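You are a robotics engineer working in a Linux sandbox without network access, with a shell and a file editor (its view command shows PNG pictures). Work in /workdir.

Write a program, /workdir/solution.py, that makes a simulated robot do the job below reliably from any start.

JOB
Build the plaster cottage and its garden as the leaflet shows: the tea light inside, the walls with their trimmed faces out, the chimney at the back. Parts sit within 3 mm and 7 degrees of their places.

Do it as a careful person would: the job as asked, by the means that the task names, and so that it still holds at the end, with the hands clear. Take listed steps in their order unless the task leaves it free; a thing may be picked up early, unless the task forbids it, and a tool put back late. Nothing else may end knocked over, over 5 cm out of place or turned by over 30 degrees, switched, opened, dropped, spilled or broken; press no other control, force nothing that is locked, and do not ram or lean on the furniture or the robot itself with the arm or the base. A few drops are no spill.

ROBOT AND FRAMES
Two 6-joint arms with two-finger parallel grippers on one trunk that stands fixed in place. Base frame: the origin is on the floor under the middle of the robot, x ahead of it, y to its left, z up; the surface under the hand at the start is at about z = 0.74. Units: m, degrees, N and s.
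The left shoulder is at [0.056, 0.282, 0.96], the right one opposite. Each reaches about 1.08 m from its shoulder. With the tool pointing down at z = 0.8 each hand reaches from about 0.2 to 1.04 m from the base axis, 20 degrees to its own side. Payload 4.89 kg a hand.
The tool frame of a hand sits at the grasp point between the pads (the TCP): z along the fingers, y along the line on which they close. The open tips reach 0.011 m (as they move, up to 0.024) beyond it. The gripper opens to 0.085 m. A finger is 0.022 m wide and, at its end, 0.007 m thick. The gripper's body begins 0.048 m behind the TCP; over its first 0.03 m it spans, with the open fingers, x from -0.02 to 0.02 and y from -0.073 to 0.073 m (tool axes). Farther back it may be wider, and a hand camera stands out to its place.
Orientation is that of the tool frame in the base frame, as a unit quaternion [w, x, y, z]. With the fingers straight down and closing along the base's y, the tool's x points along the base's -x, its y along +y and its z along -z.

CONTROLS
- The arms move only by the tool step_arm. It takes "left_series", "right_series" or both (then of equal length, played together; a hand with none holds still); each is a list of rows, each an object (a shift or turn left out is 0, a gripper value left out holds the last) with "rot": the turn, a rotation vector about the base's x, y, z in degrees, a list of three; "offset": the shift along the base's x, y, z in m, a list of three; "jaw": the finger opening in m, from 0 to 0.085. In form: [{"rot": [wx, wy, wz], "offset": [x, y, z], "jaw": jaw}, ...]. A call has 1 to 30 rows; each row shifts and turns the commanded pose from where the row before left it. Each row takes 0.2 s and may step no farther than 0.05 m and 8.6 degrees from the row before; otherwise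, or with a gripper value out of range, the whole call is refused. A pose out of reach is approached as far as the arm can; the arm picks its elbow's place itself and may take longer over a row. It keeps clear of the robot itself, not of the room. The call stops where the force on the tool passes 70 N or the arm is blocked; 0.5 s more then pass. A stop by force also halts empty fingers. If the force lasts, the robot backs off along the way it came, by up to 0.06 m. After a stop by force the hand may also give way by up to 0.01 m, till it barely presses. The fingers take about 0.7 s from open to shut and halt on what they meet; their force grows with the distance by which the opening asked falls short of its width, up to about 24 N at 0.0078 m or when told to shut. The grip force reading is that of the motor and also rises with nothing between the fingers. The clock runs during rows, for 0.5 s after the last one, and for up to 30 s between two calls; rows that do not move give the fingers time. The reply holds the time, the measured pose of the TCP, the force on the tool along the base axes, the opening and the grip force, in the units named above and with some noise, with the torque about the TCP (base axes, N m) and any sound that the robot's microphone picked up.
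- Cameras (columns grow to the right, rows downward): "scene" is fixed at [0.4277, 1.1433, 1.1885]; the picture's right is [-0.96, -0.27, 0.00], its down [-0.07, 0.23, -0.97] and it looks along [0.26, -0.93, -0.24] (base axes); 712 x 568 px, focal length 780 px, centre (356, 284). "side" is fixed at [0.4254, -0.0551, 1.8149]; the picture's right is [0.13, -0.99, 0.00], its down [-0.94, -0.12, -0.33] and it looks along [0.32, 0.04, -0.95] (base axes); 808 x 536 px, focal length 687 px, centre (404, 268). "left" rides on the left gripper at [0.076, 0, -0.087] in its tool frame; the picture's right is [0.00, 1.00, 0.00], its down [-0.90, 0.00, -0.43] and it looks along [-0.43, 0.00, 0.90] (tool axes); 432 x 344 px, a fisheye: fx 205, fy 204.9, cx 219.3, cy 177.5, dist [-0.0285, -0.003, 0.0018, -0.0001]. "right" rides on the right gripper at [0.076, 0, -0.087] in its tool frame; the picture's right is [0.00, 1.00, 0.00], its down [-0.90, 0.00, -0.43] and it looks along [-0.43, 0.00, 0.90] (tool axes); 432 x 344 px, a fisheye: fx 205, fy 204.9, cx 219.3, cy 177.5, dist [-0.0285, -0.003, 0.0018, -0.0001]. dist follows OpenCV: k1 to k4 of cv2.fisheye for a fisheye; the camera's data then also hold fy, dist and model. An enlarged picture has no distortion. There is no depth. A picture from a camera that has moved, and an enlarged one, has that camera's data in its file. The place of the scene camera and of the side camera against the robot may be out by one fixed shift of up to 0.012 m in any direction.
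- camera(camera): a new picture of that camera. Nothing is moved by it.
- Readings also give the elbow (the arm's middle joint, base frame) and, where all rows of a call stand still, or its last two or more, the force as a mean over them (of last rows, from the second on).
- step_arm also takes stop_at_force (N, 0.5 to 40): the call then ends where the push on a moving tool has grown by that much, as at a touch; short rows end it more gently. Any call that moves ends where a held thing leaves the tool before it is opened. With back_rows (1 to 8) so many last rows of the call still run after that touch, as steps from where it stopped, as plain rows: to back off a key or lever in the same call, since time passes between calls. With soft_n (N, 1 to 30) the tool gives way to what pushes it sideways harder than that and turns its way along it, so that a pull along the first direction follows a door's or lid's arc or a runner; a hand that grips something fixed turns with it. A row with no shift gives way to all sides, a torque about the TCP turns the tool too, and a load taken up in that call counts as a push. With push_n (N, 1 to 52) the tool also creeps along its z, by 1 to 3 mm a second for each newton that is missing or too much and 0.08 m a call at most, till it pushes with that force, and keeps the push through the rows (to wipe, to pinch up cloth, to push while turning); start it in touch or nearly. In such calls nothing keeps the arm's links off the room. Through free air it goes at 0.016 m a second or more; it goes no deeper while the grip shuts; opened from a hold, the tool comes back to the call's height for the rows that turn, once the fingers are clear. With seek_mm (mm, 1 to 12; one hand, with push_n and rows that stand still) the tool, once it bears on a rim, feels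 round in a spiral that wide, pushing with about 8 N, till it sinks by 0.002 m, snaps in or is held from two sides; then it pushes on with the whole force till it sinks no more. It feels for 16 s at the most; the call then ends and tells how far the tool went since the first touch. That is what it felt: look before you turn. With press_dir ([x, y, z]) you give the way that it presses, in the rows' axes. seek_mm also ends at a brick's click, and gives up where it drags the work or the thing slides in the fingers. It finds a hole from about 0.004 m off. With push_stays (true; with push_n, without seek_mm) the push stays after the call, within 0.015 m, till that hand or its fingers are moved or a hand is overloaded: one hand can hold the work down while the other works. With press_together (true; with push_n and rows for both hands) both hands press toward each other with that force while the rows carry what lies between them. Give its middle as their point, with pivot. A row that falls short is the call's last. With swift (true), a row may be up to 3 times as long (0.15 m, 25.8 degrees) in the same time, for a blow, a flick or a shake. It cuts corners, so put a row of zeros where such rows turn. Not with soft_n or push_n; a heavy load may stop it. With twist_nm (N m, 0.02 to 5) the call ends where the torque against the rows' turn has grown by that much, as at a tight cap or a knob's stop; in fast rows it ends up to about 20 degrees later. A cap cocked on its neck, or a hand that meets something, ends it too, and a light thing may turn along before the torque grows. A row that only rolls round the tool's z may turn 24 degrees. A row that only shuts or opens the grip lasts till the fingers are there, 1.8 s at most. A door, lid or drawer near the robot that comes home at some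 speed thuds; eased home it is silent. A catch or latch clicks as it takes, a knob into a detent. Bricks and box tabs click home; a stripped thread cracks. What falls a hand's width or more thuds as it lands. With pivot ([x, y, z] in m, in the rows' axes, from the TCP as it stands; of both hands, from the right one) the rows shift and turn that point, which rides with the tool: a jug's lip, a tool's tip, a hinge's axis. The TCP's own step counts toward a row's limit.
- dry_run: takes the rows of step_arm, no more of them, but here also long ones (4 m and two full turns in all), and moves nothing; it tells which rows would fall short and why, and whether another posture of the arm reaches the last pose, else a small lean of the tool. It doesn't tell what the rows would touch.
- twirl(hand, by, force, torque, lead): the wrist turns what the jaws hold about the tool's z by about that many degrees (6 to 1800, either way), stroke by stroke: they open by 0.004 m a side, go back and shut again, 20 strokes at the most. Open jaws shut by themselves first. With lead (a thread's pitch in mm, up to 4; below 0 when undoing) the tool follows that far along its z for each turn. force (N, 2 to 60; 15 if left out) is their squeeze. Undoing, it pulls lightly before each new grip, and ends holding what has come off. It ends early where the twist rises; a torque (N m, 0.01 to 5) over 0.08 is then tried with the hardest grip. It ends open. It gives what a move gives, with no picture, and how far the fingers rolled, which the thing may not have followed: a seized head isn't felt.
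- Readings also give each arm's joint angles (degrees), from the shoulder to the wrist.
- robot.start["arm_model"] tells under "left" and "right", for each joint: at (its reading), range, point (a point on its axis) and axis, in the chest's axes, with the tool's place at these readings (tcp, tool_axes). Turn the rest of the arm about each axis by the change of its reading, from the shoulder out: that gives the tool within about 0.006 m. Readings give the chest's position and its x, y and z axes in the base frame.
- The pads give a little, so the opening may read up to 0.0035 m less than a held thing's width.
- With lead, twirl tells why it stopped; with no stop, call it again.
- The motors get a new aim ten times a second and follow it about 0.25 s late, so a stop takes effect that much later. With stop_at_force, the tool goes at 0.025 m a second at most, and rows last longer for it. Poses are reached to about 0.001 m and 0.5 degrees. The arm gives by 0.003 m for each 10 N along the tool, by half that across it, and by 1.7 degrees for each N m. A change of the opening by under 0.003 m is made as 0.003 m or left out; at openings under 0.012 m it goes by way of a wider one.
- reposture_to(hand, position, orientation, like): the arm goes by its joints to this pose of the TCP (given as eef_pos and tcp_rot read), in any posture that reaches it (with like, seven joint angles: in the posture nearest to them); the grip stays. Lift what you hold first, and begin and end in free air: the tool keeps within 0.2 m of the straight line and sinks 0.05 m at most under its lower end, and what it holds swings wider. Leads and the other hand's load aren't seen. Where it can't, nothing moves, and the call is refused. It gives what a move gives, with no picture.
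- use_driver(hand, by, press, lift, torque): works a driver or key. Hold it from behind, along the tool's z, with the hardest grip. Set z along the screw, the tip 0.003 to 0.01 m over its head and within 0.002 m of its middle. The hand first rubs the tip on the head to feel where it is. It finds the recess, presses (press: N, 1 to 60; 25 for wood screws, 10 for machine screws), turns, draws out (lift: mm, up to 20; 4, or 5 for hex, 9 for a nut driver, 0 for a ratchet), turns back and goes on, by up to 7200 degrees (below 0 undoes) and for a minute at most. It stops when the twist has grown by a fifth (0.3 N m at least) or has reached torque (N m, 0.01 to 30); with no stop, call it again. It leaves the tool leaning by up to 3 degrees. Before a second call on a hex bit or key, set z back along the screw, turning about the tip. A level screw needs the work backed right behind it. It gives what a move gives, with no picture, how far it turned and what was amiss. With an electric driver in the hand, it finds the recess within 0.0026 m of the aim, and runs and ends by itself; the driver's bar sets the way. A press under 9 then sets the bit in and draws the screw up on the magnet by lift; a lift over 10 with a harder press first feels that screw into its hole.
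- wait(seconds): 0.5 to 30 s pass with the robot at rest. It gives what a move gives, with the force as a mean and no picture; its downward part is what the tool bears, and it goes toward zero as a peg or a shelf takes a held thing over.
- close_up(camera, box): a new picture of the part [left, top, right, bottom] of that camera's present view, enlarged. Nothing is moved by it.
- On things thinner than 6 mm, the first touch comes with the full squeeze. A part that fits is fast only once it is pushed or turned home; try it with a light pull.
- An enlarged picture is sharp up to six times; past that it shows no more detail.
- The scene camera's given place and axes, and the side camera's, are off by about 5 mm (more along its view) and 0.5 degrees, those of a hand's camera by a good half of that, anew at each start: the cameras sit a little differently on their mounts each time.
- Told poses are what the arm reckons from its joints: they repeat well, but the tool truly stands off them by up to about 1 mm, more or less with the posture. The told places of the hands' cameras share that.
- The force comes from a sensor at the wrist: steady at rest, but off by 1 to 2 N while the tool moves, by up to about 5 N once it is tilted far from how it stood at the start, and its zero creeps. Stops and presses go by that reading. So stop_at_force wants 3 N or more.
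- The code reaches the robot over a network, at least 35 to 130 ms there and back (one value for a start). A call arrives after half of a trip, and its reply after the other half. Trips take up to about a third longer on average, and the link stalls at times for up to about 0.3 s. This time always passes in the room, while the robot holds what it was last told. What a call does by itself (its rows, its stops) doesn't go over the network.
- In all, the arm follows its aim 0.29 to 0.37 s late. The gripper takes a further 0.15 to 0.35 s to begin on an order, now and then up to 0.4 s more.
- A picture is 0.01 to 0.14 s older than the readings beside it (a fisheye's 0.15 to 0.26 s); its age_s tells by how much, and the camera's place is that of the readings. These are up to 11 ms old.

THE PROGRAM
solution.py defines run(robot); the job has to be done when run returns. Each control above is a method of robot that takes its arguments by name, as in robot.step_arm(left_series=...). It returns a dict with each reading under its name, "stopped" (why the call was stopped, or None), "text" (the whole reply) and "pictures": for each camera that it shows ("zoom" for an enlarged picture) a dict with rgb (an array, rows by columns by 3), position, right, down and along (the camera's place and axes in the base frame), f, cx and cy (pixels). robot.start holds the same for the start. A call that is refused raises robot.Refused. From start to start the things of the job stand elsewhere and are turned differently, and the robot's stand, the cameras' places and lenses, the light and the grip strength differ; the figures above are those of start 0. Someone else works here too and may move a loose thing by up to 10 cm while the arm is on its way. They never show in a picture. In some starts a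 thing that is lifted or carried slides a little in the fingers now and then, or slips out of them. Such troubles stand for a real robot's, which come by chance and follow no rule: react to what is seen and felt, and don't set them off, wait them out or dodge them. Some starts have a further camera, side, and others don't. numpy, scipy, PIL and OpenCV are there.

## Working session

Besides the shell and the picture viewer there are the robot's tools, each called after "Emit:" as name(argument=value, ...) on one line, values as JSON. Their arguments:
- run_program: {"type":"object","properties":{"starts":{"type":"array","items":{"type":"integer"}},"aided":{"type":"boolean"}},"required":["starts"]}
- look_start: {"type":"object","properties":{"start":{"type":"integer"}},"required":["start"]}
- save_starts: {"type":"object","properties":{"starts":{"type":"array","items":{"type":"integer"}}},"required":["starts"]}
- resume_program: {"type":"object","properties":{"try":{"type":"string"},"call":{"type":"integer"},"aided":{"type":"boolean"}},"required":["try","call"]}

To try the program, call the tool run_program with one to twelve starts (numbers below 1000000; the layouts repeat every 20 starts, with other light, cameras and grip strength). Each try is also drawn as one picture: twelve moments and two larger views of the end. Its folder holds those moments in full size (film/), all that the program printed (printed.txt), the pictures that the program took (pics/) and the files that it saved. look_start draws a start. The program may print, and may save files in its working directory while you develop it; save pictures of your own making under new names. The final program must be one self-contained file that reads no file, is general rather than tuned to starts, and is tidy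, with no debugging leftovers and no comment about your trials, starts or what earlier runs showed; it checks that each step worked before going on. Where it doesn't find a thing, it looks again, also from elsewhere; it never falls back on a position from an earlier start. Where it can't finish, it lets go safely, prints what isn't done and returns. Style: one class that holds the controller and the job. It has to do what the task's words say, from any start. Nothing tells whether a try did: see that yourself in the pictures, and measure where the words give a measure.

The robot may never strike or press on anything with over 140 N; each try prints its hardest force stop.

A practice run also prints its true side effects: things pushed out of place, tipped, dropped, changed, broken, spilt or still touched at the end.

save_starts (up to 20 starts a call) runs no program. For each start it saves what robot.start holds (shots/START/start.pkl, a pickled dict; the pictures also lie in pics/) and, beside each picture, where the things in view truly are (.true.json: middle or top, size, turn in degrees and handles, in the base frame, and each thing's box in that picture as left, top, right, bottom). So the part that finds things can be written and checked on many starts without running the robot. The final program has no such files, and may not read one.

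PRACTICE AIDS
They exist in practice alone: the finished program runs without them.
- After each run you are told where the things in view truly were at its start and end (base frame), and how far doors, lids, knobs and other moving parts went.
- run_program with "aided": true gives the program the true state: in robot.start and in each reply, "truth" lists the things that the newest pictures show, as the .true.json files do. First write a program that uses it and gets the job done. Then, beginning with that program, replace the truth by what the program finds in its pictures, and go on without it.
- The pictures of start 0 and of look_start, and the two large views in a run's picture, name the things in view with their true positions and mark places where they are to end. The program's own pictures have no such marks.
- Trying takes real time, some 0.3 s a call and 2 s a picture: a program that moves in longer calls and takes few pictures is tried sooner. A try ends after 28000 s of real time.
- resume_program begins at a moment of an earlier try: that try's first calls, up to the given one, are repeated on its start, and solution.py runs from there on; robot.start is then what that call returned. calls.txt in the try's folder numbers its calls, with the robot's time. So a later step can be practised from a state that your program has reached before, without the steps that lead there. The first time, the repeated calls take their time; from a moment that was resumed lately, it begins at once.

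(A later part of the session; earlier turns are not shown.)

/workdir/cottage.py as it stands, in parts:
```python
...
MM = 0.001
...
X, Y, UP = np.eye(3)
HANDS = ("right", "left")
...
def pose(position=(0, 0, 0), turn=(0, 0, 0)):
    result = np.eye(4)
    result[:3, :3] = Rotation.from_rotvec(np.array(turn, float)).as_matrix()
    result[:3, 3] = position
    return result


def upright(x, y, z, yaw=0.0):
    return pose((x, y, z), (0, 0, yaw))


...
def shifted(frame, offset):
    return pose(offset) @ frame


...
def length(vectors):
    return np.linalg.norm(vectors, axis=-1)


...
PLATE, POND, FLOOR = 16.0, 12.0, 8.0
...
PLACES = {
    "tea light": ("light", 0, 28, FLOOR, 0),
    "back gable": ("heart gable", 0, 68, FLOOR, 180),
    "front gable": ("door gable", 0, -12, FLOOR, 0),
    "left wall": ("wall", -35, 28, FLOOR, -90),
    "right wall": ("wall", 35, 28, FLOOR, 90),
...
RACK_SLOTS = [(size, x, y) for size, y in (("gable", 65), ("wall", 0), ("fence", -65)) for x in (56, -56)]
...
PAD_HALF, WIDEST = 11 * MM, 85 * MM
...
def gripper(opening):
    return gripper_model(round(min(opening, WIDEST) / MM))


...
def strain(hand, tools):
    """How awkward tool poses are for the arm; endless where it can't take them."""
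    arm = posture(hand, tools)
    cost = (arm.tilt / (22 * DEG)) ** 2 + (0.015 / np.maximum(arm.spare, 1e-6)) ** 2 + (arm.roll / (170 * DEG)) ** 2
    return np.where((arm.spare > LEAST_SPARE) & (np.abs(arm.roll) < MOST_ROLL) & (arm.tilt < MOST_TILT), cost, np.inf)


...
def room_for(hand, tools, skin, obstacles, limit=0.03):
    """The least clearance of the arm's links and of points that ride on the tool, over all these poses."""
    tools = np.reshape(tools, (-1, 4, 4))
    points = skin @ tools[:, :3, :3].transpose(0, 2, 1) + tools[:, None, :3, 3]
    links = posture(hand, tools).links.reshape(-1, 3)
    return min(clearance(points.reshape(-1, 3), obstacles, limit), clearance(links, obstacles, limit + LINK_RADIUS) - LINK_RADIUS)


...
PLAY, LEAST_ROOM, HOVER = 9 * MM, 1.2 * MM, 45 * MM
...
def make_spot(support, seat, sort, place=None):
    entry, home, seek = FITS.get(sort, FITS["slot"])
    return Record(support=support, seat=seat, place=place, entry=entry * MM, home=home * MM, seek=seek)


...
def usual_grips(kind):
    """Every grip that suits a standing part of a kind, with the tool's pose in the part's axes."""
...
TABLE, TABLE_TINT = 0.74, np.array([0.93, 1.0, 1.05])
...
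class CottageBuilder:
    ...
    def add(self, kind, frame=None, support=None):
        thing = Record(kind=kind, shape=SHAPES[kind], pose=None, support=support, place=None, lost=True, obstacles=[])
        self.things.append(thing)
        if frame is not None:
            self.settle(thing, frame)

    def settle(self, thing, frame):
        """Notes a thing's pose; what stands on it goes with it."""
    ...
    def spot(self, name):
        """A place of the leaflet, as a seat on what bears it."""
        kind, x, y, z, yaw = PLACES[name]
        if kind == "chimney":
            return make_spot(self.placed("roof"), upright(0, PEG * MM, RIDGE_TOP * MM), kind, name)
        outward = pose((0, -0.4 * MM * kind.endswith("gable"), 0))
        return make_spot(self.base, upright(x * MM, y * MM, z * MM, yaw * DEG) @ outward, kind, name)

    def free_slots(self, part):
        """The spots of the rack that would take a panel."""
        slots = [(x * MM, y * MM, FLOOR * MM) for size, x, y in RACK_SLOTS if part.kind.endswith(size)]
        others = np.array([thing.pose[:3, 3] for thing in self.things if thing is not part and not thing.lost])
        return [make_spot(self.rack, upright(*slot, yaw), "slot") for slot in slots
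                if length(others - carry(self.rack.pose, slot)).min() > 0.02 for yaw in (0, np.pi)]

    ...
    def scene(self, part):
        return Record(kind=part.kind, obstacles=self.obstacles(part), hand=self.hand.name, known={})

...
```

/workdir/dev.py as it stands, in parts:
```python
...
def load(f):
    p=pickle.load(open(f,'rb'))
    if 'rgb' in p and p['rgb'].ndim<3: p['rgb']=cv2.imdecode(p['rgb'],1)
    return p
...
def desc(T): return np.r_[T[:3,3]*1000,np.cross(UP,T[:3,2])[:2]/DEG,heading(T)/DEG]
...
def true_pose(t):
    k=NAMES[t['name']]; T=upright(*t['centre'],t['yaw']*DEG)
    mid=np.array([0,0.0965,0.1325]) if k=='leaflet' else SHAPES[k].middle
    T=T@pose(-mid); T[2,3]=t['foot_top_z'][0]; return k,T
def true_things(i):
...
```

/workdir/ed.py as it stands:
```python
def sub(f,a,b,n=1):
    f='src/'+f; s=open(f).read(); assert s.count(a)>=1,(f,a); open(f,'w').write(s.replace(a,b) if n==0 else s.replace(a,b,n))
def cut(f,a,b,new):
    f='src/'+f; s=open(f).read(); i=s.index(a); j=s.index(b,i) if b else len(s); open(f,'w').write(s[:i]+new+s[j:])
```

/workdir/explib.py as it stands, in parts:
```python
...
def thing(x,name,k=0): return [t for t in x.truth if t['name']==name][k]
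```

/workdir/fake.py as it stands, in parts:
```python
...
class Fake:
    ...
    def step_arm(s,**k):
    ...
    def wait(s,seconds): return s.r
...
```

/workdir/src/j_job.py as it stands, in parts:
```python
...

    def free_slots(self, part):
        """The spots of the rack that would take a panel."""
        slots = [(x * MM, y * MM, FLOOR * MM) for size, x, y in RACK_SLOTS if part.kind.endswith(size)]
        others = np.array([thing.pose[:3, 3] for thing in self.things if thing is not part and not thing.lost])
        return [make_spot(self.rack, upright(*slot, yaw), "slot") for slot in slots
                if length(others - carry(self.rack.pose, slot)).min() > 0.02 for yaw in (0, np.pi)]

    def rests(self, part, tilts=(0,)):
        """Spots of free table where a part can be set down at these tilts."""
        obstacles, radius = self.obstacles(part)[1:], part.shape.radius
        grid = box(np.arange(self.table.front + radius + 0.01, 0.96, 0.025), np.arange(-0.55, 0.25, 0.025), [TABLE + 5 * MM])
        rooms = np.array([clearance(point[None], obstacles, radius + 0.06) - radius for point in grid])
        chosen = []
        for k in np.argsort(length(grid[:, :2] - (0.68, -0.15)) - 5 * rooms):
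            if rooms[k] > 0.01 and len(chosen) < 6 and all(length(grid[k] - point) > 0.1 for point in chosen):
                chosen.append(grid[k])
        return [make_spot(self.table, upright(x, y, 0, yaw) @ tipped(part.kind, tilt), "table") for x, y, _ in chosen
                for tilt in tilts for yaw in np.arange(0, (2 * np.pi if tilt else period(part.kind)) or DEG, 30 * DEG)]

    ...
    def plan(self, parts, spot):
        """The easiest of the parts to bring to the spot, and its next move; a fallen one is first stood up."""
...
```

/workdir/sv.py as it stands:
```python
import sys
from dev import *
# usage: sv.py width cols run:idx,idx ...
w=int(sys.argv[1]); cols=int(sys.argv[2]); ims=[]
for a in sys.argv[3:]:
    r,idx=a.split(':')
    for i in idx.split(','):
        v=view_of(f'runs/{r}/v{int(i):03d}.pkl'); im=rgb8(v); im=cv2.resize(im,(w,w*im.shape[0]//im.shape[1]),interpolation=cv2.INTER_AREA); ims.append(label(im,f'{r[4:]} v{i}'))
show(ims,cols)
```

```bash
cd /workdir && cat > solution.py <<'EOF'
import numpy as np
np.set_printoptions(precision=1,suppress=True,linewidth=200)
def run(robot):
    p0=np.array(robot.start['right_eef_pos'])
    a=np.radians(116); n=np.array([-np.sin(a),np.cos(a),0]); e=np.array([np.cos(a),np.sin(a),0]); R=np.array([e,n,[0,0,1]])
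    def L(tag,o):
        print(tag,R@(np.array(o['right_eef_pos'])-p0)*1000,R@np.array(o['right_force']),R@np.array(o['right_torque'])*100,'gap %.1f'%(o['right_gripper_width']*1000),o['right_grip_force'],o.get('heard') or '',(o.get('stopped') or '')[:30])
        return o.get('heard')
    o=robot.step_arm(right_series=[{'offset':[0,0,.002]},{},{}])
    for d in [(0,1),(0,1),(1,0),(0,-1),(0,-1),(0,-1),(-1,0),(-1,0),(0,1),(0,1),(0,1)]:
        robot.step_arm(right_series=[{'offset':((e*d[0]+n*d[1])*.001).tolist()},{},{}])
        o=robot.step_arm(right_series=[{'offset':[0,0,-.0014]}]*9,stop_at_force=4); L('in',o)
        z=o['right_eef_pos'][2]-p0[2]
        if z<-.004: break
        robot.step_arm(right_series=[{'offset':[0,0,.003-z]},{},{}])
    for k in range(4):
        o=robot.step_arm(right_series=[{'offset':[0,0,-.001]},{},{},{}])
    L('down',o)
    for k in range(10):
        o=robot.step_arm(right_series=[{'offset':(-n*.001).tolist()},{},{},{}])
        if L('side %d'%k,o): return
EOF
```

```text
(no output)
```

Emit:
resume_program(try="020_start13", call=329, aided=false)

```text
start 13: the program ran to its end; ended at 554 s after 9 calls; force stops 0; side effects: ct fence0 broken; picture: runs/024_start13/film.png
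truly, at the start (base frame, m): garden base middle [0.788, -0.072, 0.748], turned 118.0 degrees; door gable middle [0.733, 0.312, 0.797], turned -72.0 degrees; heart gable middle [0.768, 0.206, 0.797], turned -72.0 degrees; window wall middle [0.672, 0.292, 0.776], turned -72.0 degrees; picket fence middle [0.61, 0.272, 0.768], turned -72.0 degrees; window wall middle [0.707, 0.185, 0.776], turned -72.0 degrees; picket fence middle [0.645, 0.165, 0.768], turned -72.0 degrees; cottage roof middle [0.952, -0.312, 0.78], turned -160.0 degrees; chimney middle [0.778, -0.362, 0.754], turned -14.0 degrees; battery tea light middle [0.609, 0.011, 0.758], turned -51.0 degrees; garden tree middle [0.611, -0.272, 0.772], turned 170.0 degrees; garden tree middle [0.632, -0.349, 0.772], turned -79.0 degrees; toadstool middle [0.586, -0.17, 0.758], turned 50.0 degrees; pond frog middle [0.78, -0.256, 0.746], turned 63.0 degrees; panel rack middle [0.689, 0.239, 0.748], turned -72.0 degrees; gift bow cast middle [0.677, 0.521, 0.746], turned -75.0 degrees
truly, at the end (base frame, m): garden base middle [0.792, -0.069, 0.748], turned 116.0 degrees; door gable middle [0.803, -0.063, 0.797], turned 116.0 degrees; heart gable middle [0.731, -0.099, 0.797], turned -64.0 degrees; window wall middle [0.751, -0.049, 0.776], turned -154.0 degrees; picket fence middle [6.048, -10.451, -59.981], turned 116.0 degrees; window wall middle [0.782, -0.112, 0.776], turned 27.0 degrees; picket fence middle [0.877, -0.085, 0.768], turned 116.0 degrees; cottage roof middle [0.768, -0.08, 0.834], turned 116.0 degrees; chimney middle [0.738, -0.096, 0.878], turned 26.0 degrees; garden tree middle [0.783, -0.169, 0.78], turned -89.0 degrees; garden tree middle [0.707, -0.014, 0.78], turned -129.0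 degrees; toadstool middle [0.846, -0.131, 0.766], turned 146.0 degrees; pond frog middle [0.775, 0.011, 0.758], turned 114.0 degrees; leaflet middle [1.046, 0.008, 0.873], turned -90.0 degrees; panel rack middle [0.69, 0.239, 0.748], turned -72.0 degrees
in [-0.1  0.9 -5.4] [ 0.6 -0.1  1.1] [-0.   4.5  0. ] gap 7.9 33.9  stopped in row 9 (right hand):
down [-0.1  0.7 -5.5] [0.1 1.4 8. ] [  1.4 -10.7   2. ] gap 7.9 33.4  
side 0 [-0.1 -0.  -5.6] [0.1 0.9 8.4] [ 11.7 -10.2   1. ] gap 7.9 33.3  
side 1 [  0.1  -0.3 -10. ] [ 0.5 -0.  -0.2] [-2.3  8.9 -1. ] gap 4.0 0.2 crash stopped in row 4 (right hand):
```

```bash
cd /workdir && cat > solution.py <<'EOF'
import numpy as np
np.set_printoptions(precision=1,suppress=True,linewidth=200)
def run(robot):
    p0=np.array(robot.start['right_eef_pos'])
    a=np.radians(116); n=np.array([-np.sin(a),np.cos(a),0]); e=np.array([np.cos(a),np.sin(a),0]); R=np.array([e,n,[0,0,1]])
    def G(o): return '%.1f/%.0f%s'%(o['right_gripper_width']*1000,o['right_grip_force'],o.get('heard') or '')
    o=robot.step_arm(right_series=[{'offset':[0,0,.002]},{},{}])
    robot.step_arm(right_series=[{'offset':(n*.001).tolist()},{},{}])
    o=robot.step_arm(right_series=[{'offset':[0,0,-.0014]}]*9,stop_at_force=4)
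    def seq(*calls):
        out=[]
        for c in calls:
            c=c if isinstance(c,list) else [c]
            o=robot.step_arm(right_series=[{'jaw':j/1000} for j in c]); out.append(G(o))
        out.append(G(robot.wait(seconds=2)))
        print(calls,' '.join(out))
    for j in (8.5,8,7.5,7,6.5,6,5,4): seq(17,j)
    for j in (7,6,5,4): seq(17,9,j)
    for j in (7,5,4): seq(17,11,j)
    seq(17,[14,11,8,5]); seq(17,8.2,5); seq(17,8.2,4);seq(30,4); seq(17,4,7,4); seq(17,4,7.5,4.4)
EOF
```

```text
(no output)
```

Emit:
resume_program(try="020_start13", call=329, aided=false)

```text
start 13: the program ran to its end; ended at 673 s after 79 calls; force stops 0; side effects: ct fence0 is still touched; picture: runs/025_start13/film.png
truly, at the start (base frame, m): garden base middle [0.788, -0.072, 0.748], turned 118.0 degrees; door gable middle [0.733, 0.312, 0.797], turned -72.0 degrees; heart gable middle [0.768, 0.206, 0.797], turned -72.0 degrees; window wall middle [0.672, 0.292, 0.776], turned -72.0 degrees; picket fence middle [0.61, 0.272, 0.768], turned -72.0 degrees; window wall middle [0.707, 0.185, 0.776], turned -72.0 degrees; picket fence middle [0.645, 0.165, 0.768], turned -72.0 degrees; cottage roof middle [0.952, -0.312, 0.78], turned -160.0 degrees; chimney middle [0.778, -0.362, 0.754], turned -14.0 degrees; battery tea light middle [0.609, 0.011, 0.758], turned -51.0 degrees; garden tree middle [0.611, -0.272, 0.772], turned 170.0 degrees; garden tree middle [0.632, -0.349, 0.772], turned -79.0 degrees; toadstool middle [0.586, -0.17, 0.758], turned 50.0 degrees; pond frog middle [0.78, -0.256, 0.746], turned 63.0 degrees; panel rack middle [0.689, 0.239, 0.748], turned -72.0 degrees; gift bow cast middle [0.677, 0.521, 0.746],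 turned -75.0 degrees
truly, at the end (base frame, m): garden base middle [0.791, -0.068, 0.748], turned 117.0 degrees; door gable middle [0.802, -0.062, 0.797], turned 117.0 degrees; heart gable middle [0.731, -0.098, 0.797], turned -63.0 degrees; window wall middle [0.751, -0.049, 0.776], turned -153.0 degrees; picket fence middle [0.83, 0.01, 0.768], turned 116.0 degrees; window wall middle [0.782, -0.111, 0.776], turned 27.0 degrees; picket fence middle [0.876, -0.082, 0.768], turned 117.0 degrees; cottage roof middle [0.767, -0.08, 0.834], turned 117.0 degrees; chimney middle [0.738, -0.095, 0.878], turned 27.0 degrees; garden tree middle [0.783, -0.168, 0.78], turned -89.0 degrees; garden tree middle [0.706, -0.013, 0.78], turned -129.0 degrees; pond frog middle [0.774, 0.011, 0.758], turned 115.0 degrees; leaflet middle [1.046, 0.008, 0.873], turned -90.0 degrees; panel rack middle [0.69, 0.239, 0.748], turned -72.0 degrees
(17, 8.5) 16.9/0 7.9/1 7.9/1
(17, 8) 16.9/0 7.9/0 7.9/0
(17, 7.5) 16.9/0 7.9/0 7.9/0
(17, 7) 17.3/0 7.9/6 7.9/6
(17, 6.5) 16.6/0 7.9/30 7.9/31
(17, 6) 16.9/0 7.9/32 7.9/32
(17, 5) 16.9/0 7.9/31 7.9/32
(17, 4) 16.9/0 7.9/34 7.9/35
(17, 9, 7) 16.9/0 9.7/0 7.9/6 7.9/6
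(17, 9, 6) 16.6/0 9.4/0 7.9/31 7.9/32
(17, 9, 5) 16.9/0 10.1/0 7.9/32 7.9/32
(17, 9, 4) 16.9/0 9.7/0 7.9/34 7.9/34
(17, 11, 7) 16.9/0 10.8/0 7.9/1 7.9/0
(17, 11, 5) 16.9/0 10.8/0 7.9/32 7.9/32
(17, 11, 4) 16.9/0 10.8/0 7.9/34 7.9/34
(17, [14, 11, 8, 5]) 16.9/0 7.9/32 7.9/31
(17, 8.2, 5) 16.9/0 7.9/0 7.9/17 7.9/17
(17, 8.2, 4) 17.3/0 8.3/0 7.9/33 7.9/34
(30, 4) 29.9/0 7.9/35 7.9/34
(17, 4, 7, 4) 16.9/0 7.9/34 7.9/0 7.9/18 7.9/17
(17, 4, 7.5, 4.4) 17.3/0 7.9/34 7.9/1 7.9/18 7.9/17
```

```bash
cd /workdir && cat > solution.py <<'EOF'
import numpy as np
np.set_printoptions(precision=1,suppress=True,linewidth=200)
def run(robot):
    p0=np.array(robot.start['right_eef_pos'])
    a=np.radians(116); n=np.array([-np.sin(a),np.cos(a),0]); e=np.array([np.cos(a),np.sin(a),0]); R=np.array([e,n,[0,0,1]])
    def L(tag,o):
        print(tag,R@(np.array(o['right_eef_pos'])-p0)*1000,R@np.array(o['right_force']),R@np.array(o['right_torque'])*100,'gap %.1f'%(o['right_gripper_width']*1000),o['right_grip_force'],o.get('heard') or '',(o.get('stopped') or '')[:30])
        return o.get('heard')
    o=robot.step_arm(right_series=[{'offset':[0,0,.002]},{},{}])
    robot.step_arm(right_series=[{'offset':(n*.001).tolist()},{},{}])
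    o=robot.step_arm(right_series=[{'offset':[0,0,-.0014]}]*9,stop_at_force=4)
    for j in (17,7.4,4.4): L('jaw',robot.step_arm(right_series=[{'jaw':j/1000}]))
    for k in range(4):
        o=robot.step_arm(right_series=[{'offset':[0,0,-.001]},{},{},{}])
    L('down',o)
    for k in range(7):
        o=robot.step_arm(right_series=[{'offset':(-n*.001).tolist()},{},{},{}])
        if L('side %d'%k,o): return
    for k in range(4):
        o=robot.step_arm(right_series=[{'offset':[0,0,-.001]},{},{},{}])
    for k in range(12):
        o=robot.step_arm(right_series=[{'offset':(n*.001).tolist()},{},{},{}])
        if L('side %d'%k,o): return
EOF
```

```text
(no output)
```

Emit:
resume_program(try="020_start13", call=329, aided=false)

```text
start 13: the program ran to its end; ended at 590 s after 33 calls; force stops 0; side effects: ct fence0 is still touched; picture: runs/026_start13/film.png
truly, at the start (base frame, m): garden base middle [0.788, -0.072, 0.748], turned 118.0 degrees; door gable middle [0.733, 0.312, 0.797], turned -72.0 degrees; heart gable middle [0.768, 0.206, 0.797], turned -72.0 degrees; window wall middle [0.672, 0.292, 0.776], turned -72.0 degrees; picket fence middle [0.61, 0.272, 0.768], turned -72.0 degrees; window wall middle [0.707, 0.185, 0.776], turned -72.0 degrees; picket fence middle [0.645, 0.165, 0.768], turned -72.0 degrees; cottage roof middle [0.952, -0.312, 0.78], turned -160.0 degrees; chimney middle [0.778, -0.362, 0.754], turned -14.0 degrees; battery tea light middle [0.609, 0.011, 0.758], turned -51.0 degrees; garden tree middle [0.611, -0.272, 0.772], turned 170.0 degrees; garden tree middle [0.632, -0.349, 0.772], turned -79.0 degrees; toadstool middle [0.586, -0.17, 0.758], turned 50.0 degrees; pond frog middle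 [0.78, -0.256, 0.746], turned 63.0 degrees; panel rack middle [0.689, 0.239, 0.748], turned -72.0 degrees; gift bow cast middle [0.677, 0.521, 0.746], turned -75.0 degrees
truly, at the end (base frame, m): garden base middle [0.791, -0.069, 0.748], turned 116.0 degrees; door gable middle [0.802, -0.063, 0.797], turned 117.0 degrees; heart gable middle [0.731, -0.099, 0.797], turned -63.0 degrees; window wall middle [0.751, -0.049, 0.776], turned -154.0 degrees; picket fence middle [0.83, 0.008, 0.768], turned 116.0 degrees; window wall middle [0.782, -0.112, 0.776], turned 27.0 degrees; picket fence middle [0.877, -0.085, 0.768], turned 116.0 degrees; cottage roof middle [0.768, -0.081, 0.834], turned 117.0 degrees; chimney middle [0.738, -0.096, 0.878], turned 27.0 degrees; garden tree middle [0.783, -0.169, 0.78], turned -89.0 degrees; garden tree middle [0.706, -0.014, 0.78], turned -129.0 degrees; pond frog middle [0.774, 0.01, 0.758], turned 114.0 degrees; leaflet middle [1.046, 0.008, 0.873], turned -90.0 degrees; panel rack middle [0.69, 0.239, 0.748], turned -72.0 degrees
jaw [-0.1  0.9 -5.4] [ 0.9 -0.1  0. ] [-2.3 11.2  0. ] gap 16.9 0.0  
jaw [-0.1  0.9 -5.4] [0.7 0.  0.1] [-4.1  7.6  1. ] gap 7.9 0.7  
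jaw [-0.1  0.9 -5.4] [-0.1  0.3  0.4] [-6.7 -2.3 -1. ] gap 7.9 17.5  
down [-0.4  0.6 -5.4] [-0.2  1.3  7.8] [ 3.2 -4.9  3. ] gap 7.9 17.8  
side 0 [-0.4  0.5 -5.4] [1.  0.6 7.5] [  5.5 -13.8   2. ] gap 7.9 17.8  
side 1 [-0.3 -0.2 -5.5] [-0.2  3.7  9.3] [12.1 -4.8  2. ] gap 7.9 17.7  
side 2 [-0.3 -0.5 -5.5] [0.2 6.9 9.9] [12.6 -8.4  9. ] gap 7.9 17.6  
side 3 [-0.3 -0.8 -5.5] [-1.3  7.1  9.7] [18.  -8.8  5. ] gap 7.9 17.6  
side 4 [-0.1 -2.2 -5.7] [-1.   6.7 10. ] [ 21.6 -10.5  -3. ] gap 7.9 17.2  
side 5 [-0.5 -3.7 -5.6] [1.1 6.7 8.9] [ 11.8 -12.4  -6. ] gap 7.9 17.3  
side 6 [-0.5 -3.9 -5.6] [-0.8  7.5  8.3] [12.1 -0.3 -8. ] gap 7.9 17.3  
side 0 [-0.4 -4.2 -5.7] [ 0.2  4.3 15.6] [ -1.4   8.5 -11. ] gap 7.9 18.2  
side 1 [-0.4 -4.3 -5.7] [ 0.5  4.4 15.9] [ -1.9   9.8 -10. ] gap 7.9 17.4  
side 2 [-0.5 -4.1 -5.7] [ 0.6  0.5 15.1] [ 0.5 -5.8 -8. ] gap 7.9 17.2  
side 3 [-0.5 -3.9 -5.7] [ 0.9 -1.3 14.4] [-12.9  -5.9  -6. ] gap 7.9 18.1  
side 4 [-0.4 -3.3 -5.9] [-0.7 -4.2 13.4] [-12.2  13.7   0. ] gap 7.9 17.4  
side 5 [-0.4 -2.8 -5.9] [ 0.8 -4.6 13.3] [-18.2 -16.7  -5. ] gap 7.9 17.0  
side 6 [-0.3 -2.3 -5.9] [-0.6 -7.9 12.6] [-22.8  -1.1  -8. ] gap 7.9 17.7  
side 7 [-0.1 -1.6 -5.8] [-0.1 -7.6 12.7] [-29.  -11.5  -2. ] gap 7.9 17.5  
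side 8 [ 0.2 -0.3 -5.9] [ 1.2 -8.5 12.7] [-21.5   3.8   5. ] gap 7.9 17.3  
side 9 [ 0.3 -0.1 -5.9] [ 1.9 -8.5 12.6] [-29.1  -0.3   2. ] gap 7.9 17.2  
side 10 [ 0.  1. -6.] [ 1.2 -8.3 13. ] [-26.3  -6.1   2. ] gap 7.9 17.4  
side 11 [ 0.3  2.6 -6. ] [ 0.5 -8.6 13. ] [-28.7  11.8  12. ] gap 7.9 17.8
```

```bash
cd /workdir && grep -A14 "misfit 0.9" runs/020_start9/log.txt | cut -c1-200; grep -B3 "misfit 0.9" runs/020_start9/log.txt | cut -c1-200;  echo; grep -B2 "misfit 0.7" runs/020_start11/log.txt | cut -c1-200; grep "sighting leaflet" runs/020_start1[23]/log.txt; python3 sv.py 330 4 020_start13:94,95,96,97 020_start12:29,1,2,3
```

```text
516s c313 r misfit 0.97 roof [ 1.5 -2.5  0.   0.   0.   0.3]
516s c313 r == PLAN roof right  cost 1.4 [ -0.   -5.4  80.9  -5.    0.  -90. ] w 22 at [735.9 -85.8 793.5   0.    0.    0.8] cpu 0
518s c315 r v86 confirm base  merit 0.89 share 0.93 n 325 d [-0.4  0.1  0.1] err [ 0.2 -0.2  0. ] yaw -0.4 tilt 0
518s c315 r v86 confirm roof  merit 0.51 share 0.84 n 364 d [-0.9  0.9 -0.2] err [ 0.5 -0.8 -0.5] yaw -0.3 tilt 0
521s c317 r v87 hover roof share 0.78 merit 0.48 n 372 [-0.8  1.   0.5] err [ 0.5 -0.8 -0.5] yaw -0.3 tilt 0
523s c318 r   feel True  [ 0.3  0.1  0.1 -0.1 -0.1  0. ] [0.7 0.3 1. ]
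526s c320 r   gripped roof [0.9 0.9 1.6] gap 22.1 15.9
529s c323 r v88   in hand roof centre [0. 5.] foot 0.0 turn -0.0 true [ 1.  -0.1  1. ] tilt 1
529s c323 r v88 confirm base  merit 0.98 share 1.00 n 329 d [ 0.5 -0.4 -0. ] err [ 0.7 -0.6  0. ] yaw -0.4 tilt 0
531s c325 r v89   in hand roof centre [-0.   4.9] foot -0.0 turn 0.0 true [0.9 0.  1. ] tilt 1
531s c325 r v89 confirm base  merit 0.98 share 1.00 n 319 d [-0.6 -0.2 -0. ] err [ 0.1 -0.8  0. ] yaw -0.4 tilt 0
533s c327 r   line 2 [ 0.2 -0.2  0.4] [-0.2 -0.3 -0.3] spare 164
537s c328 r   feel False load [ 0.2  0.5 10.6 -0.1 -0.1 -0.3] [ 0.1  0.8 -1. ]
543s c332 r v90 confirm base  merit 0.90 share 0.94 n 319 d [ 0.3 -0.3  0.1] err [ 0.4 -1.1  0. ] yaw -0.3 tilt 0
543s c332 r v90 confirm roof  merit 0.51 share 0.84 n 419 d [ 0.3  0.3 -0.8] err [ 0.4 -0.8 -1.5] yaw -0.0 tilt 0
516s c313 r v85 confirm base  merit 0.97 share 0.99 n 251 d [ 1.8  0.6 -0.4] err [ 0.6 -0.3  0. ] yaw -0.5 tilt 0
516s c313 r v85 confirm fence  merit 0.72 share 0.75 n 382 d [ 0.3 -0.3 -0.6] err [ 1.6 -0.1 -0.3] yaw -0.1 tilt 0
516s c313 r misfit 0.14 right fence [ 0.3 -0.3  0.   0.   0.  -0.6]
516s c313 r misfit 0.97 roof [ 1.5 -2.5  0.   0.   0.   0.3]

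381s c241 r v67 confirm base  merit 0.92 share 0.95 n 159 d [ 0.2 -0.3 -0.3] err [0.7 0.1 0. ] yaw -0.1 tilt 0
381s c241 r v67 confirm frog  merit 0.96 share 1.00 n 58 d [-0.2  2.2 -0.5] err [-0.3  0.1  0.1] yaw 1.4 tilt 0
381s c241 r misfit 0.74 frog [-2.2 -0.   0.   0.   0.  -0.5]
--
504s c314 r v86 confirm tree  merit 0.88 share 0.88 n 88 d [-0.  -0.3  0. ] err [ 0.1 -0.2 -0. ] yaw 0.0 tilt 0
504s c314 r misfit 0.31 right tree [   0.2    0.9   -0.     0.     0.  -165. ]
504s c314 r misfit 0.74 frog [-2.2 -0.  -0.   0.   0.  -0.5]
506s c316 r v87 confirm base  merit 0.93 share 0.97 n 112 d [ 0.4  0.3 -0.1] err [0.2 0.7 0. ] yaw -0.4 tilt 0
506s c316 r v87 confirm frog  merit 0.96 share 1.00 n 57 d [ 0.4  0.1 -0.1] err [ 0.  -0.1  0.1] yaw 1.9 tilt 0
506s c316 r misfit 0.77 frog [-2.3  0.4 -0.   0.   0.  -0.6]
runs/020_start12/log.txt:7s c5 r v1 sighting leaflet 0.64 
runs/020_start13/log.txt:7s c5 r v1 sighting leaflet 0.68 
```

View /workdir/m.png

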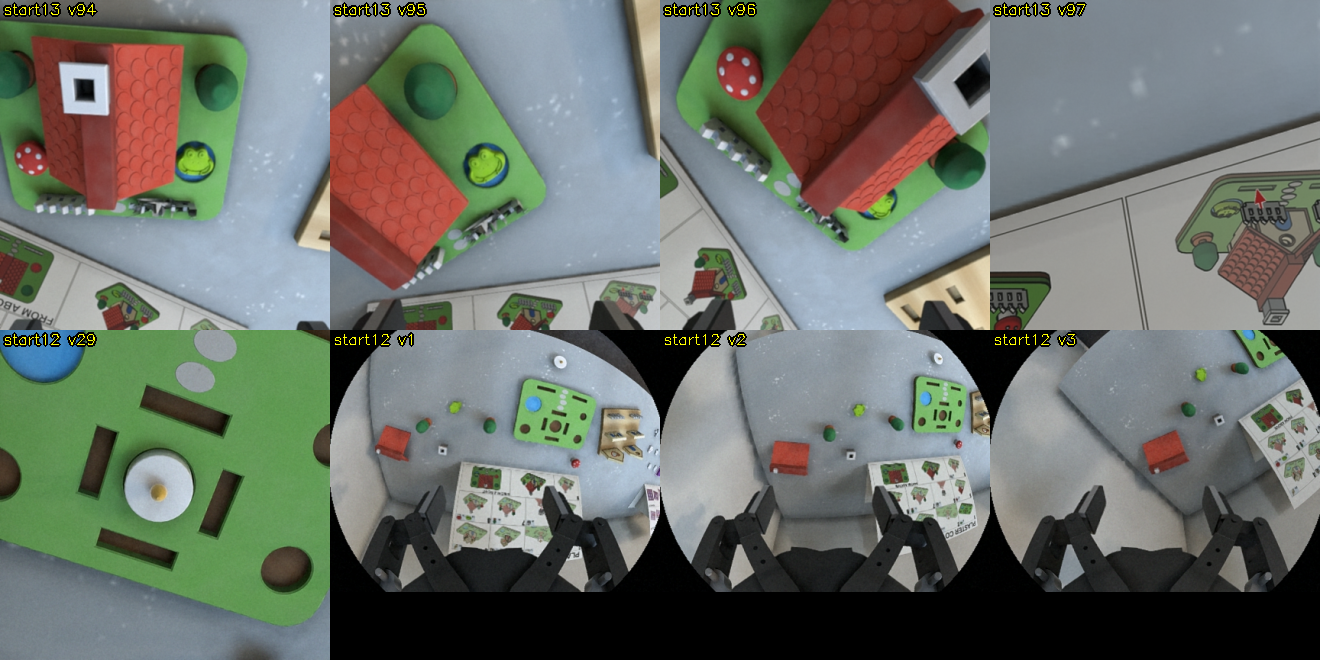

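```bash
cd /workdir && cat >> dev.py <<'EOF'
class Fake:
    class Refused(Exception): pass
def builder_of(f,hand='right'):
    p=load(f); b=CottageBuilder.__new__(CottageBuilder); b.load=None; b.things=[]; b.wall=p['wall']; b.table=Record(pose=upright(0,0,TABLE),place=None,front=np.inf)
    b.hand=Record(name=hand,opening=WIDEST,aim=p['tool'])
    for k,T,place in p['things']:
        b.add(k,T); b.things[-1].place=place
    b.leaflet,b.base,b.rack=[next((t for t in b.things if t.kind==k),None) for k in ('leaflet','base','rack')]
    return b
EOF
cat > t25.py <<'EOF'
from dev import *
import cottage
b=builder_of('runs/020_start12/v029.pkl')
print(b.wall,desc(b.leaflet.pose))
for t in load('runs/020_start12/v001.pkl')['truth']:
    if t['name']=='leaflet': print(t, desc(true_pose(t)[1]))
part=[t for t in b.things if t.kind=='heart gable'][0]; spot=b.spot('back gable'); sc=b.scene(part)
for nm,frame in (('start',part.pose),('goal',spot.support.pose@spot.seat)):
  for hand in HANDS:
    ok=[]
    for g in usual_grips(part.kind):
        s=max(strain(hand,frame@g.tool),strain(hand,shifted(frame@g.tool,UP*HOVER))/2)
        if np.isfinite(s):
            room=room_for(hand,frame@g.tool,np.vstack([gripper(g.width).skin,gripper(g.opening).skin]),sc.obstacles,.015)
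            ok.append((np.round(desc(g.tool)[[0,4,5]]).astype(int).tolist(),round(float(s),1),round(room*1000,1)))
    print(nm,hand,[o for o in ok if o[2]>0][:14],len(ok))
print([desc(s.seat) for s in b.free_slots(part)])
EOF
python3 t25.py
```

```text
Traceback (most recent call last):
  File "/workdir/t25.py", line 3, in <module>
    b=builder_of('runs/020_start12/v029.pkl')
  File "/workdir/dev.py", line 60, in builder_of
    b.add(k,T); b.things[-1].place=place
    ~~~~~^^^^^
  File "/workdir/cottage.py", line 1152, in add
    self.settle(thing, frame)
    ~~~~~~~~~~~^^^^^^^^^^^^^^
  File "/workdir/cottage.py", line 1161, in settle
    touchable = UP * 2 * MM * (thing is self.base)
                                        ^^^^^^^^^
AttributeError: 'CottageBuilder' object has no attribute 'base'
```

```bash
cd /workdir && python3 - <<'EOF'
from ed import *
sub('h_robot.py','(thing is self.base)','(thing.kind == "base")')
EOF
python3 t25.py
```

```text
-0.7430000000000003 [1020.73 -169.07  740.      0.      0.    -89.54]
{'name': 'leaflet', 'centre': [1.116, -0.164, 0.873], 'size': [0.42, 0.193, 0.265], 'yaw': -89.0, 'tilt': 0, 'foot_top_z': [0.74, 1.005]} [1019.51 -165.68  740.      0.      0.    -89.  ]
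start right [] 0
start left [([0, 0, 180], 0.2, 15.0), ([-1, 5, 180], 0.2, 15.0), ([1, -5, 180], 0.4, 15.0), ([-2, 10, 180], 0.4, 15.0), ([2, -10, 180], 3.6, 15.0), ([-3, 16, 180], 0.7, 15.0), ([-4, 21, 180], 1.2, np.float64(12.7)), ([-5, 27, 180], 1.8, np.float64(7.1)), ([0, 0, 0], 0.6, 15.0), ([1, -5, 0], 0.8, 15.0), ([-1, 5, 0], 0.6, 15.0), ([2, -10, 0], 3.8, 15.0), ([-2, 10, 0], 0.7, 15.0), ([-3, 16, 0], 1.0, 15.0)] 61
goal right [([0, 0, 180], 0.4, 15.0), ([-1, 5, 180], 0.4, 15.0), ([1, -5, 180], 0.6, 15.0), ([-2, 10, 180], 0.5, 15.0), ([2, -10, 180], 1.1, 15.0), ([-3, 16, 180], 0.8, 15.0), ([-4, 21, 180], 1.3, 15.0), ([-5, 27, 180], 1.9, 15.0), ([-6, 33, 180], 2.8, 15.0), ([-7, 38, 180], 4.0, 15.0), ([0, 0, 0], 0.5, 15.0), ([1, -5, 0], 0.7, 15.0), ([-1, 5, 0], 0.5, 15.0), ([2, -10, 0], 1.2, 15.0)] 63
goal left [([7, -38, 180], 5.5, 15.0), ([8, -44, 180], 6.1, 15.0), ([7, -38, 0], 5.2, 15.0), ([27, -33, 180], 4.5, 15.0), ([28, -38, 180], 4.5, 15.0), ([30, -44, 180], 5.8, 15.0), ([27, -33, 0], 4.3, 15.0), ([28, -38, 0], 4.3, 15.0), ([-10, -44, 180], 6.9, 15.0)] 9
[array([56., 65.,  8.,  0.,  0.,  0.]), array([ 56.,  65.,   8.,   0.,   0., 180.])]
```

```bash
cd /workdir && python3 - <<'EOF'
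from ed import *
cut('j_job.py','    def free_slots(self, part):','    def rests(','''    def free_slots(self, part):
        """The empty slots of the rack, and for a gable those of the base, that would take a panel either way round."""
        slots = [(self.rack, x, y) for size, x, y in RACK_SLOTS if part.kind.endswith(size)]
        slots += [(self.base, x, y) for kind, x, y, _, _ in PLACES.values() if kind.endswith("gable") and part.kind.endswith("gable")]
        others = np.array([thing.pose[:3, 3] for thing in self.things if thing is not part and thing.support and not thing.lost])
        spots = [make_spot(support, upright(x * MM, y * MM, FLOOR * MM, yaw), "slot") for support, x, y in slots for yaw in (0, np.pi)]
        return [spot for spot in spots if all(length(other - (spot.support.pose @ spot.seat)[:3, 3]) > 0.02 for other in others)]

''')
sub('j_job.py','''        others = np.array([thing.pose[:3, 3] for thing in self.things if thing is not part and thing.support and not thing.lost])''','''        others = [thing.pose[:3, 3] for thing in self.things if thing is not part and thing.support]''')
EOF
cat truths.py | head -30; ls; cat > t26.py <<'EOF'
# offline plan of all layouts
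from dev import *
import sys
WALLS={}
for i in map(int,sys.argv[1:]):
    b=CottageBuilder.__new__(CottageBuilder); b.load=None; b.things=[]; b.table=Record(pose=upright(0,0,TABLE),place=None,front=np.inf)
    b.hand=Record(name='left',opening=WIDEST); tt=true_things(i)
    for k,T in tt: b.add(k,T)
    b.leaflet,b.base,b.rack=[next((t for t in b.things if t.kind==k),None) for k in ('leaflet','base','rack')]
    for t in b.things:
        if t.kind in('wall','fence','door gable','heart gable'): t.support=b.rack
    b.wall=min(-0.66,min(t.pose[1,3] for t in b.things)-0.1) if i!=12 else -.743
    out=[]; t0=time.time()
    for name in PLACES:
        spot=b.spot(name); s=''
        for _ in range(4):
            parts=[p for p in b.things if p.kind==PLACES[name][0] and not p.place]
            try: part,m=b.plan(parts,spot)
            except Exception as e: s+=' FAIL '+repr(e); break
            part.support=None if m.spot.support is b.table else m.spot.support; b.settle(part,m.spot.support.pose@m.seat); b.hand.name=m.hand
            s+=f' {m.hand[0]}{m.cost:.0f}'+('' if m.spot.place else '*'+getattr(m.spot.support,'kind','table')[0])
            if m.spot.place: part.place=name; break
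        if '*' in s or 'FAIL' in s or m.cost>6: out.append(name+s)
        if 'FAIL' in s: break
    print(i,len(tt),'%.0fs'%(time.time()-t0),'; '.join(out))
EOF
python3 t26.py $(seq 0 19)
```

```text
import pickle, json, glob, numpy as np
def truth(i):
    seen={}
    for f in sorted(glob.glob(f'/workdir/shots/{i}/pics/*.true.json')):
        for t in json.load(open(f))['things']:
            seen[(t['name'],tuple(t['centre']))]=t
    return [seen[k] for k in sorted(seen)]
cal0.pkl
cottage.py
dev.py
dump.py
ed.py
explib.py
fake.py
log.txt
m.png
m1.png
m_scene0.png
m_scene1.png
m_side0.png
m_side1.png
mk.sh
mont.py
mv.py
pics
rect.py
runs
shots
solution.py
src
src_bak1
src_bak2
st.py
start0
sv.py
t1.py
t10.py
t11.py
t12.py
t13.py
t14.py
t15.py
t16.py
t17.py
t18.py
t19.py
t2.py
t20.py
t21.py
t22.py
t23.py
t24.py
t25.py
t3.py
t4.py
t5.py
t6.py
t7.py
t8.py
t9.py
tmp
truths.py
z_exp.py
z_spy.py
z_survey.py
0 16 3s back gable l7*b r2
1 16 2s front gable r7
2 16 2s roof r17*t r0
3 16 2s 
4 15 2s right wall l7*r r1; roof r10
5 16 4s 
6 15 0s back gable FAIL AttributeError("'NoneType' object has no attribute 'pose'")
7 15 3s roof r21*t r1
8 15 3s roof r12*t r0
9 15 2s frog r7
10 16 2s front gable l6; right wall l6*r r1
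11 16 2s 
12 16 2s back gable l8*b r1; roof r18*t r0
13 16 2s 
14 16 2s right wall l6*r r1
15 15 2s 
16 15 2s 
17 16 2s 
18 15 2s 
19 15 6s roof r17*t r1; frog r13*t r6
```

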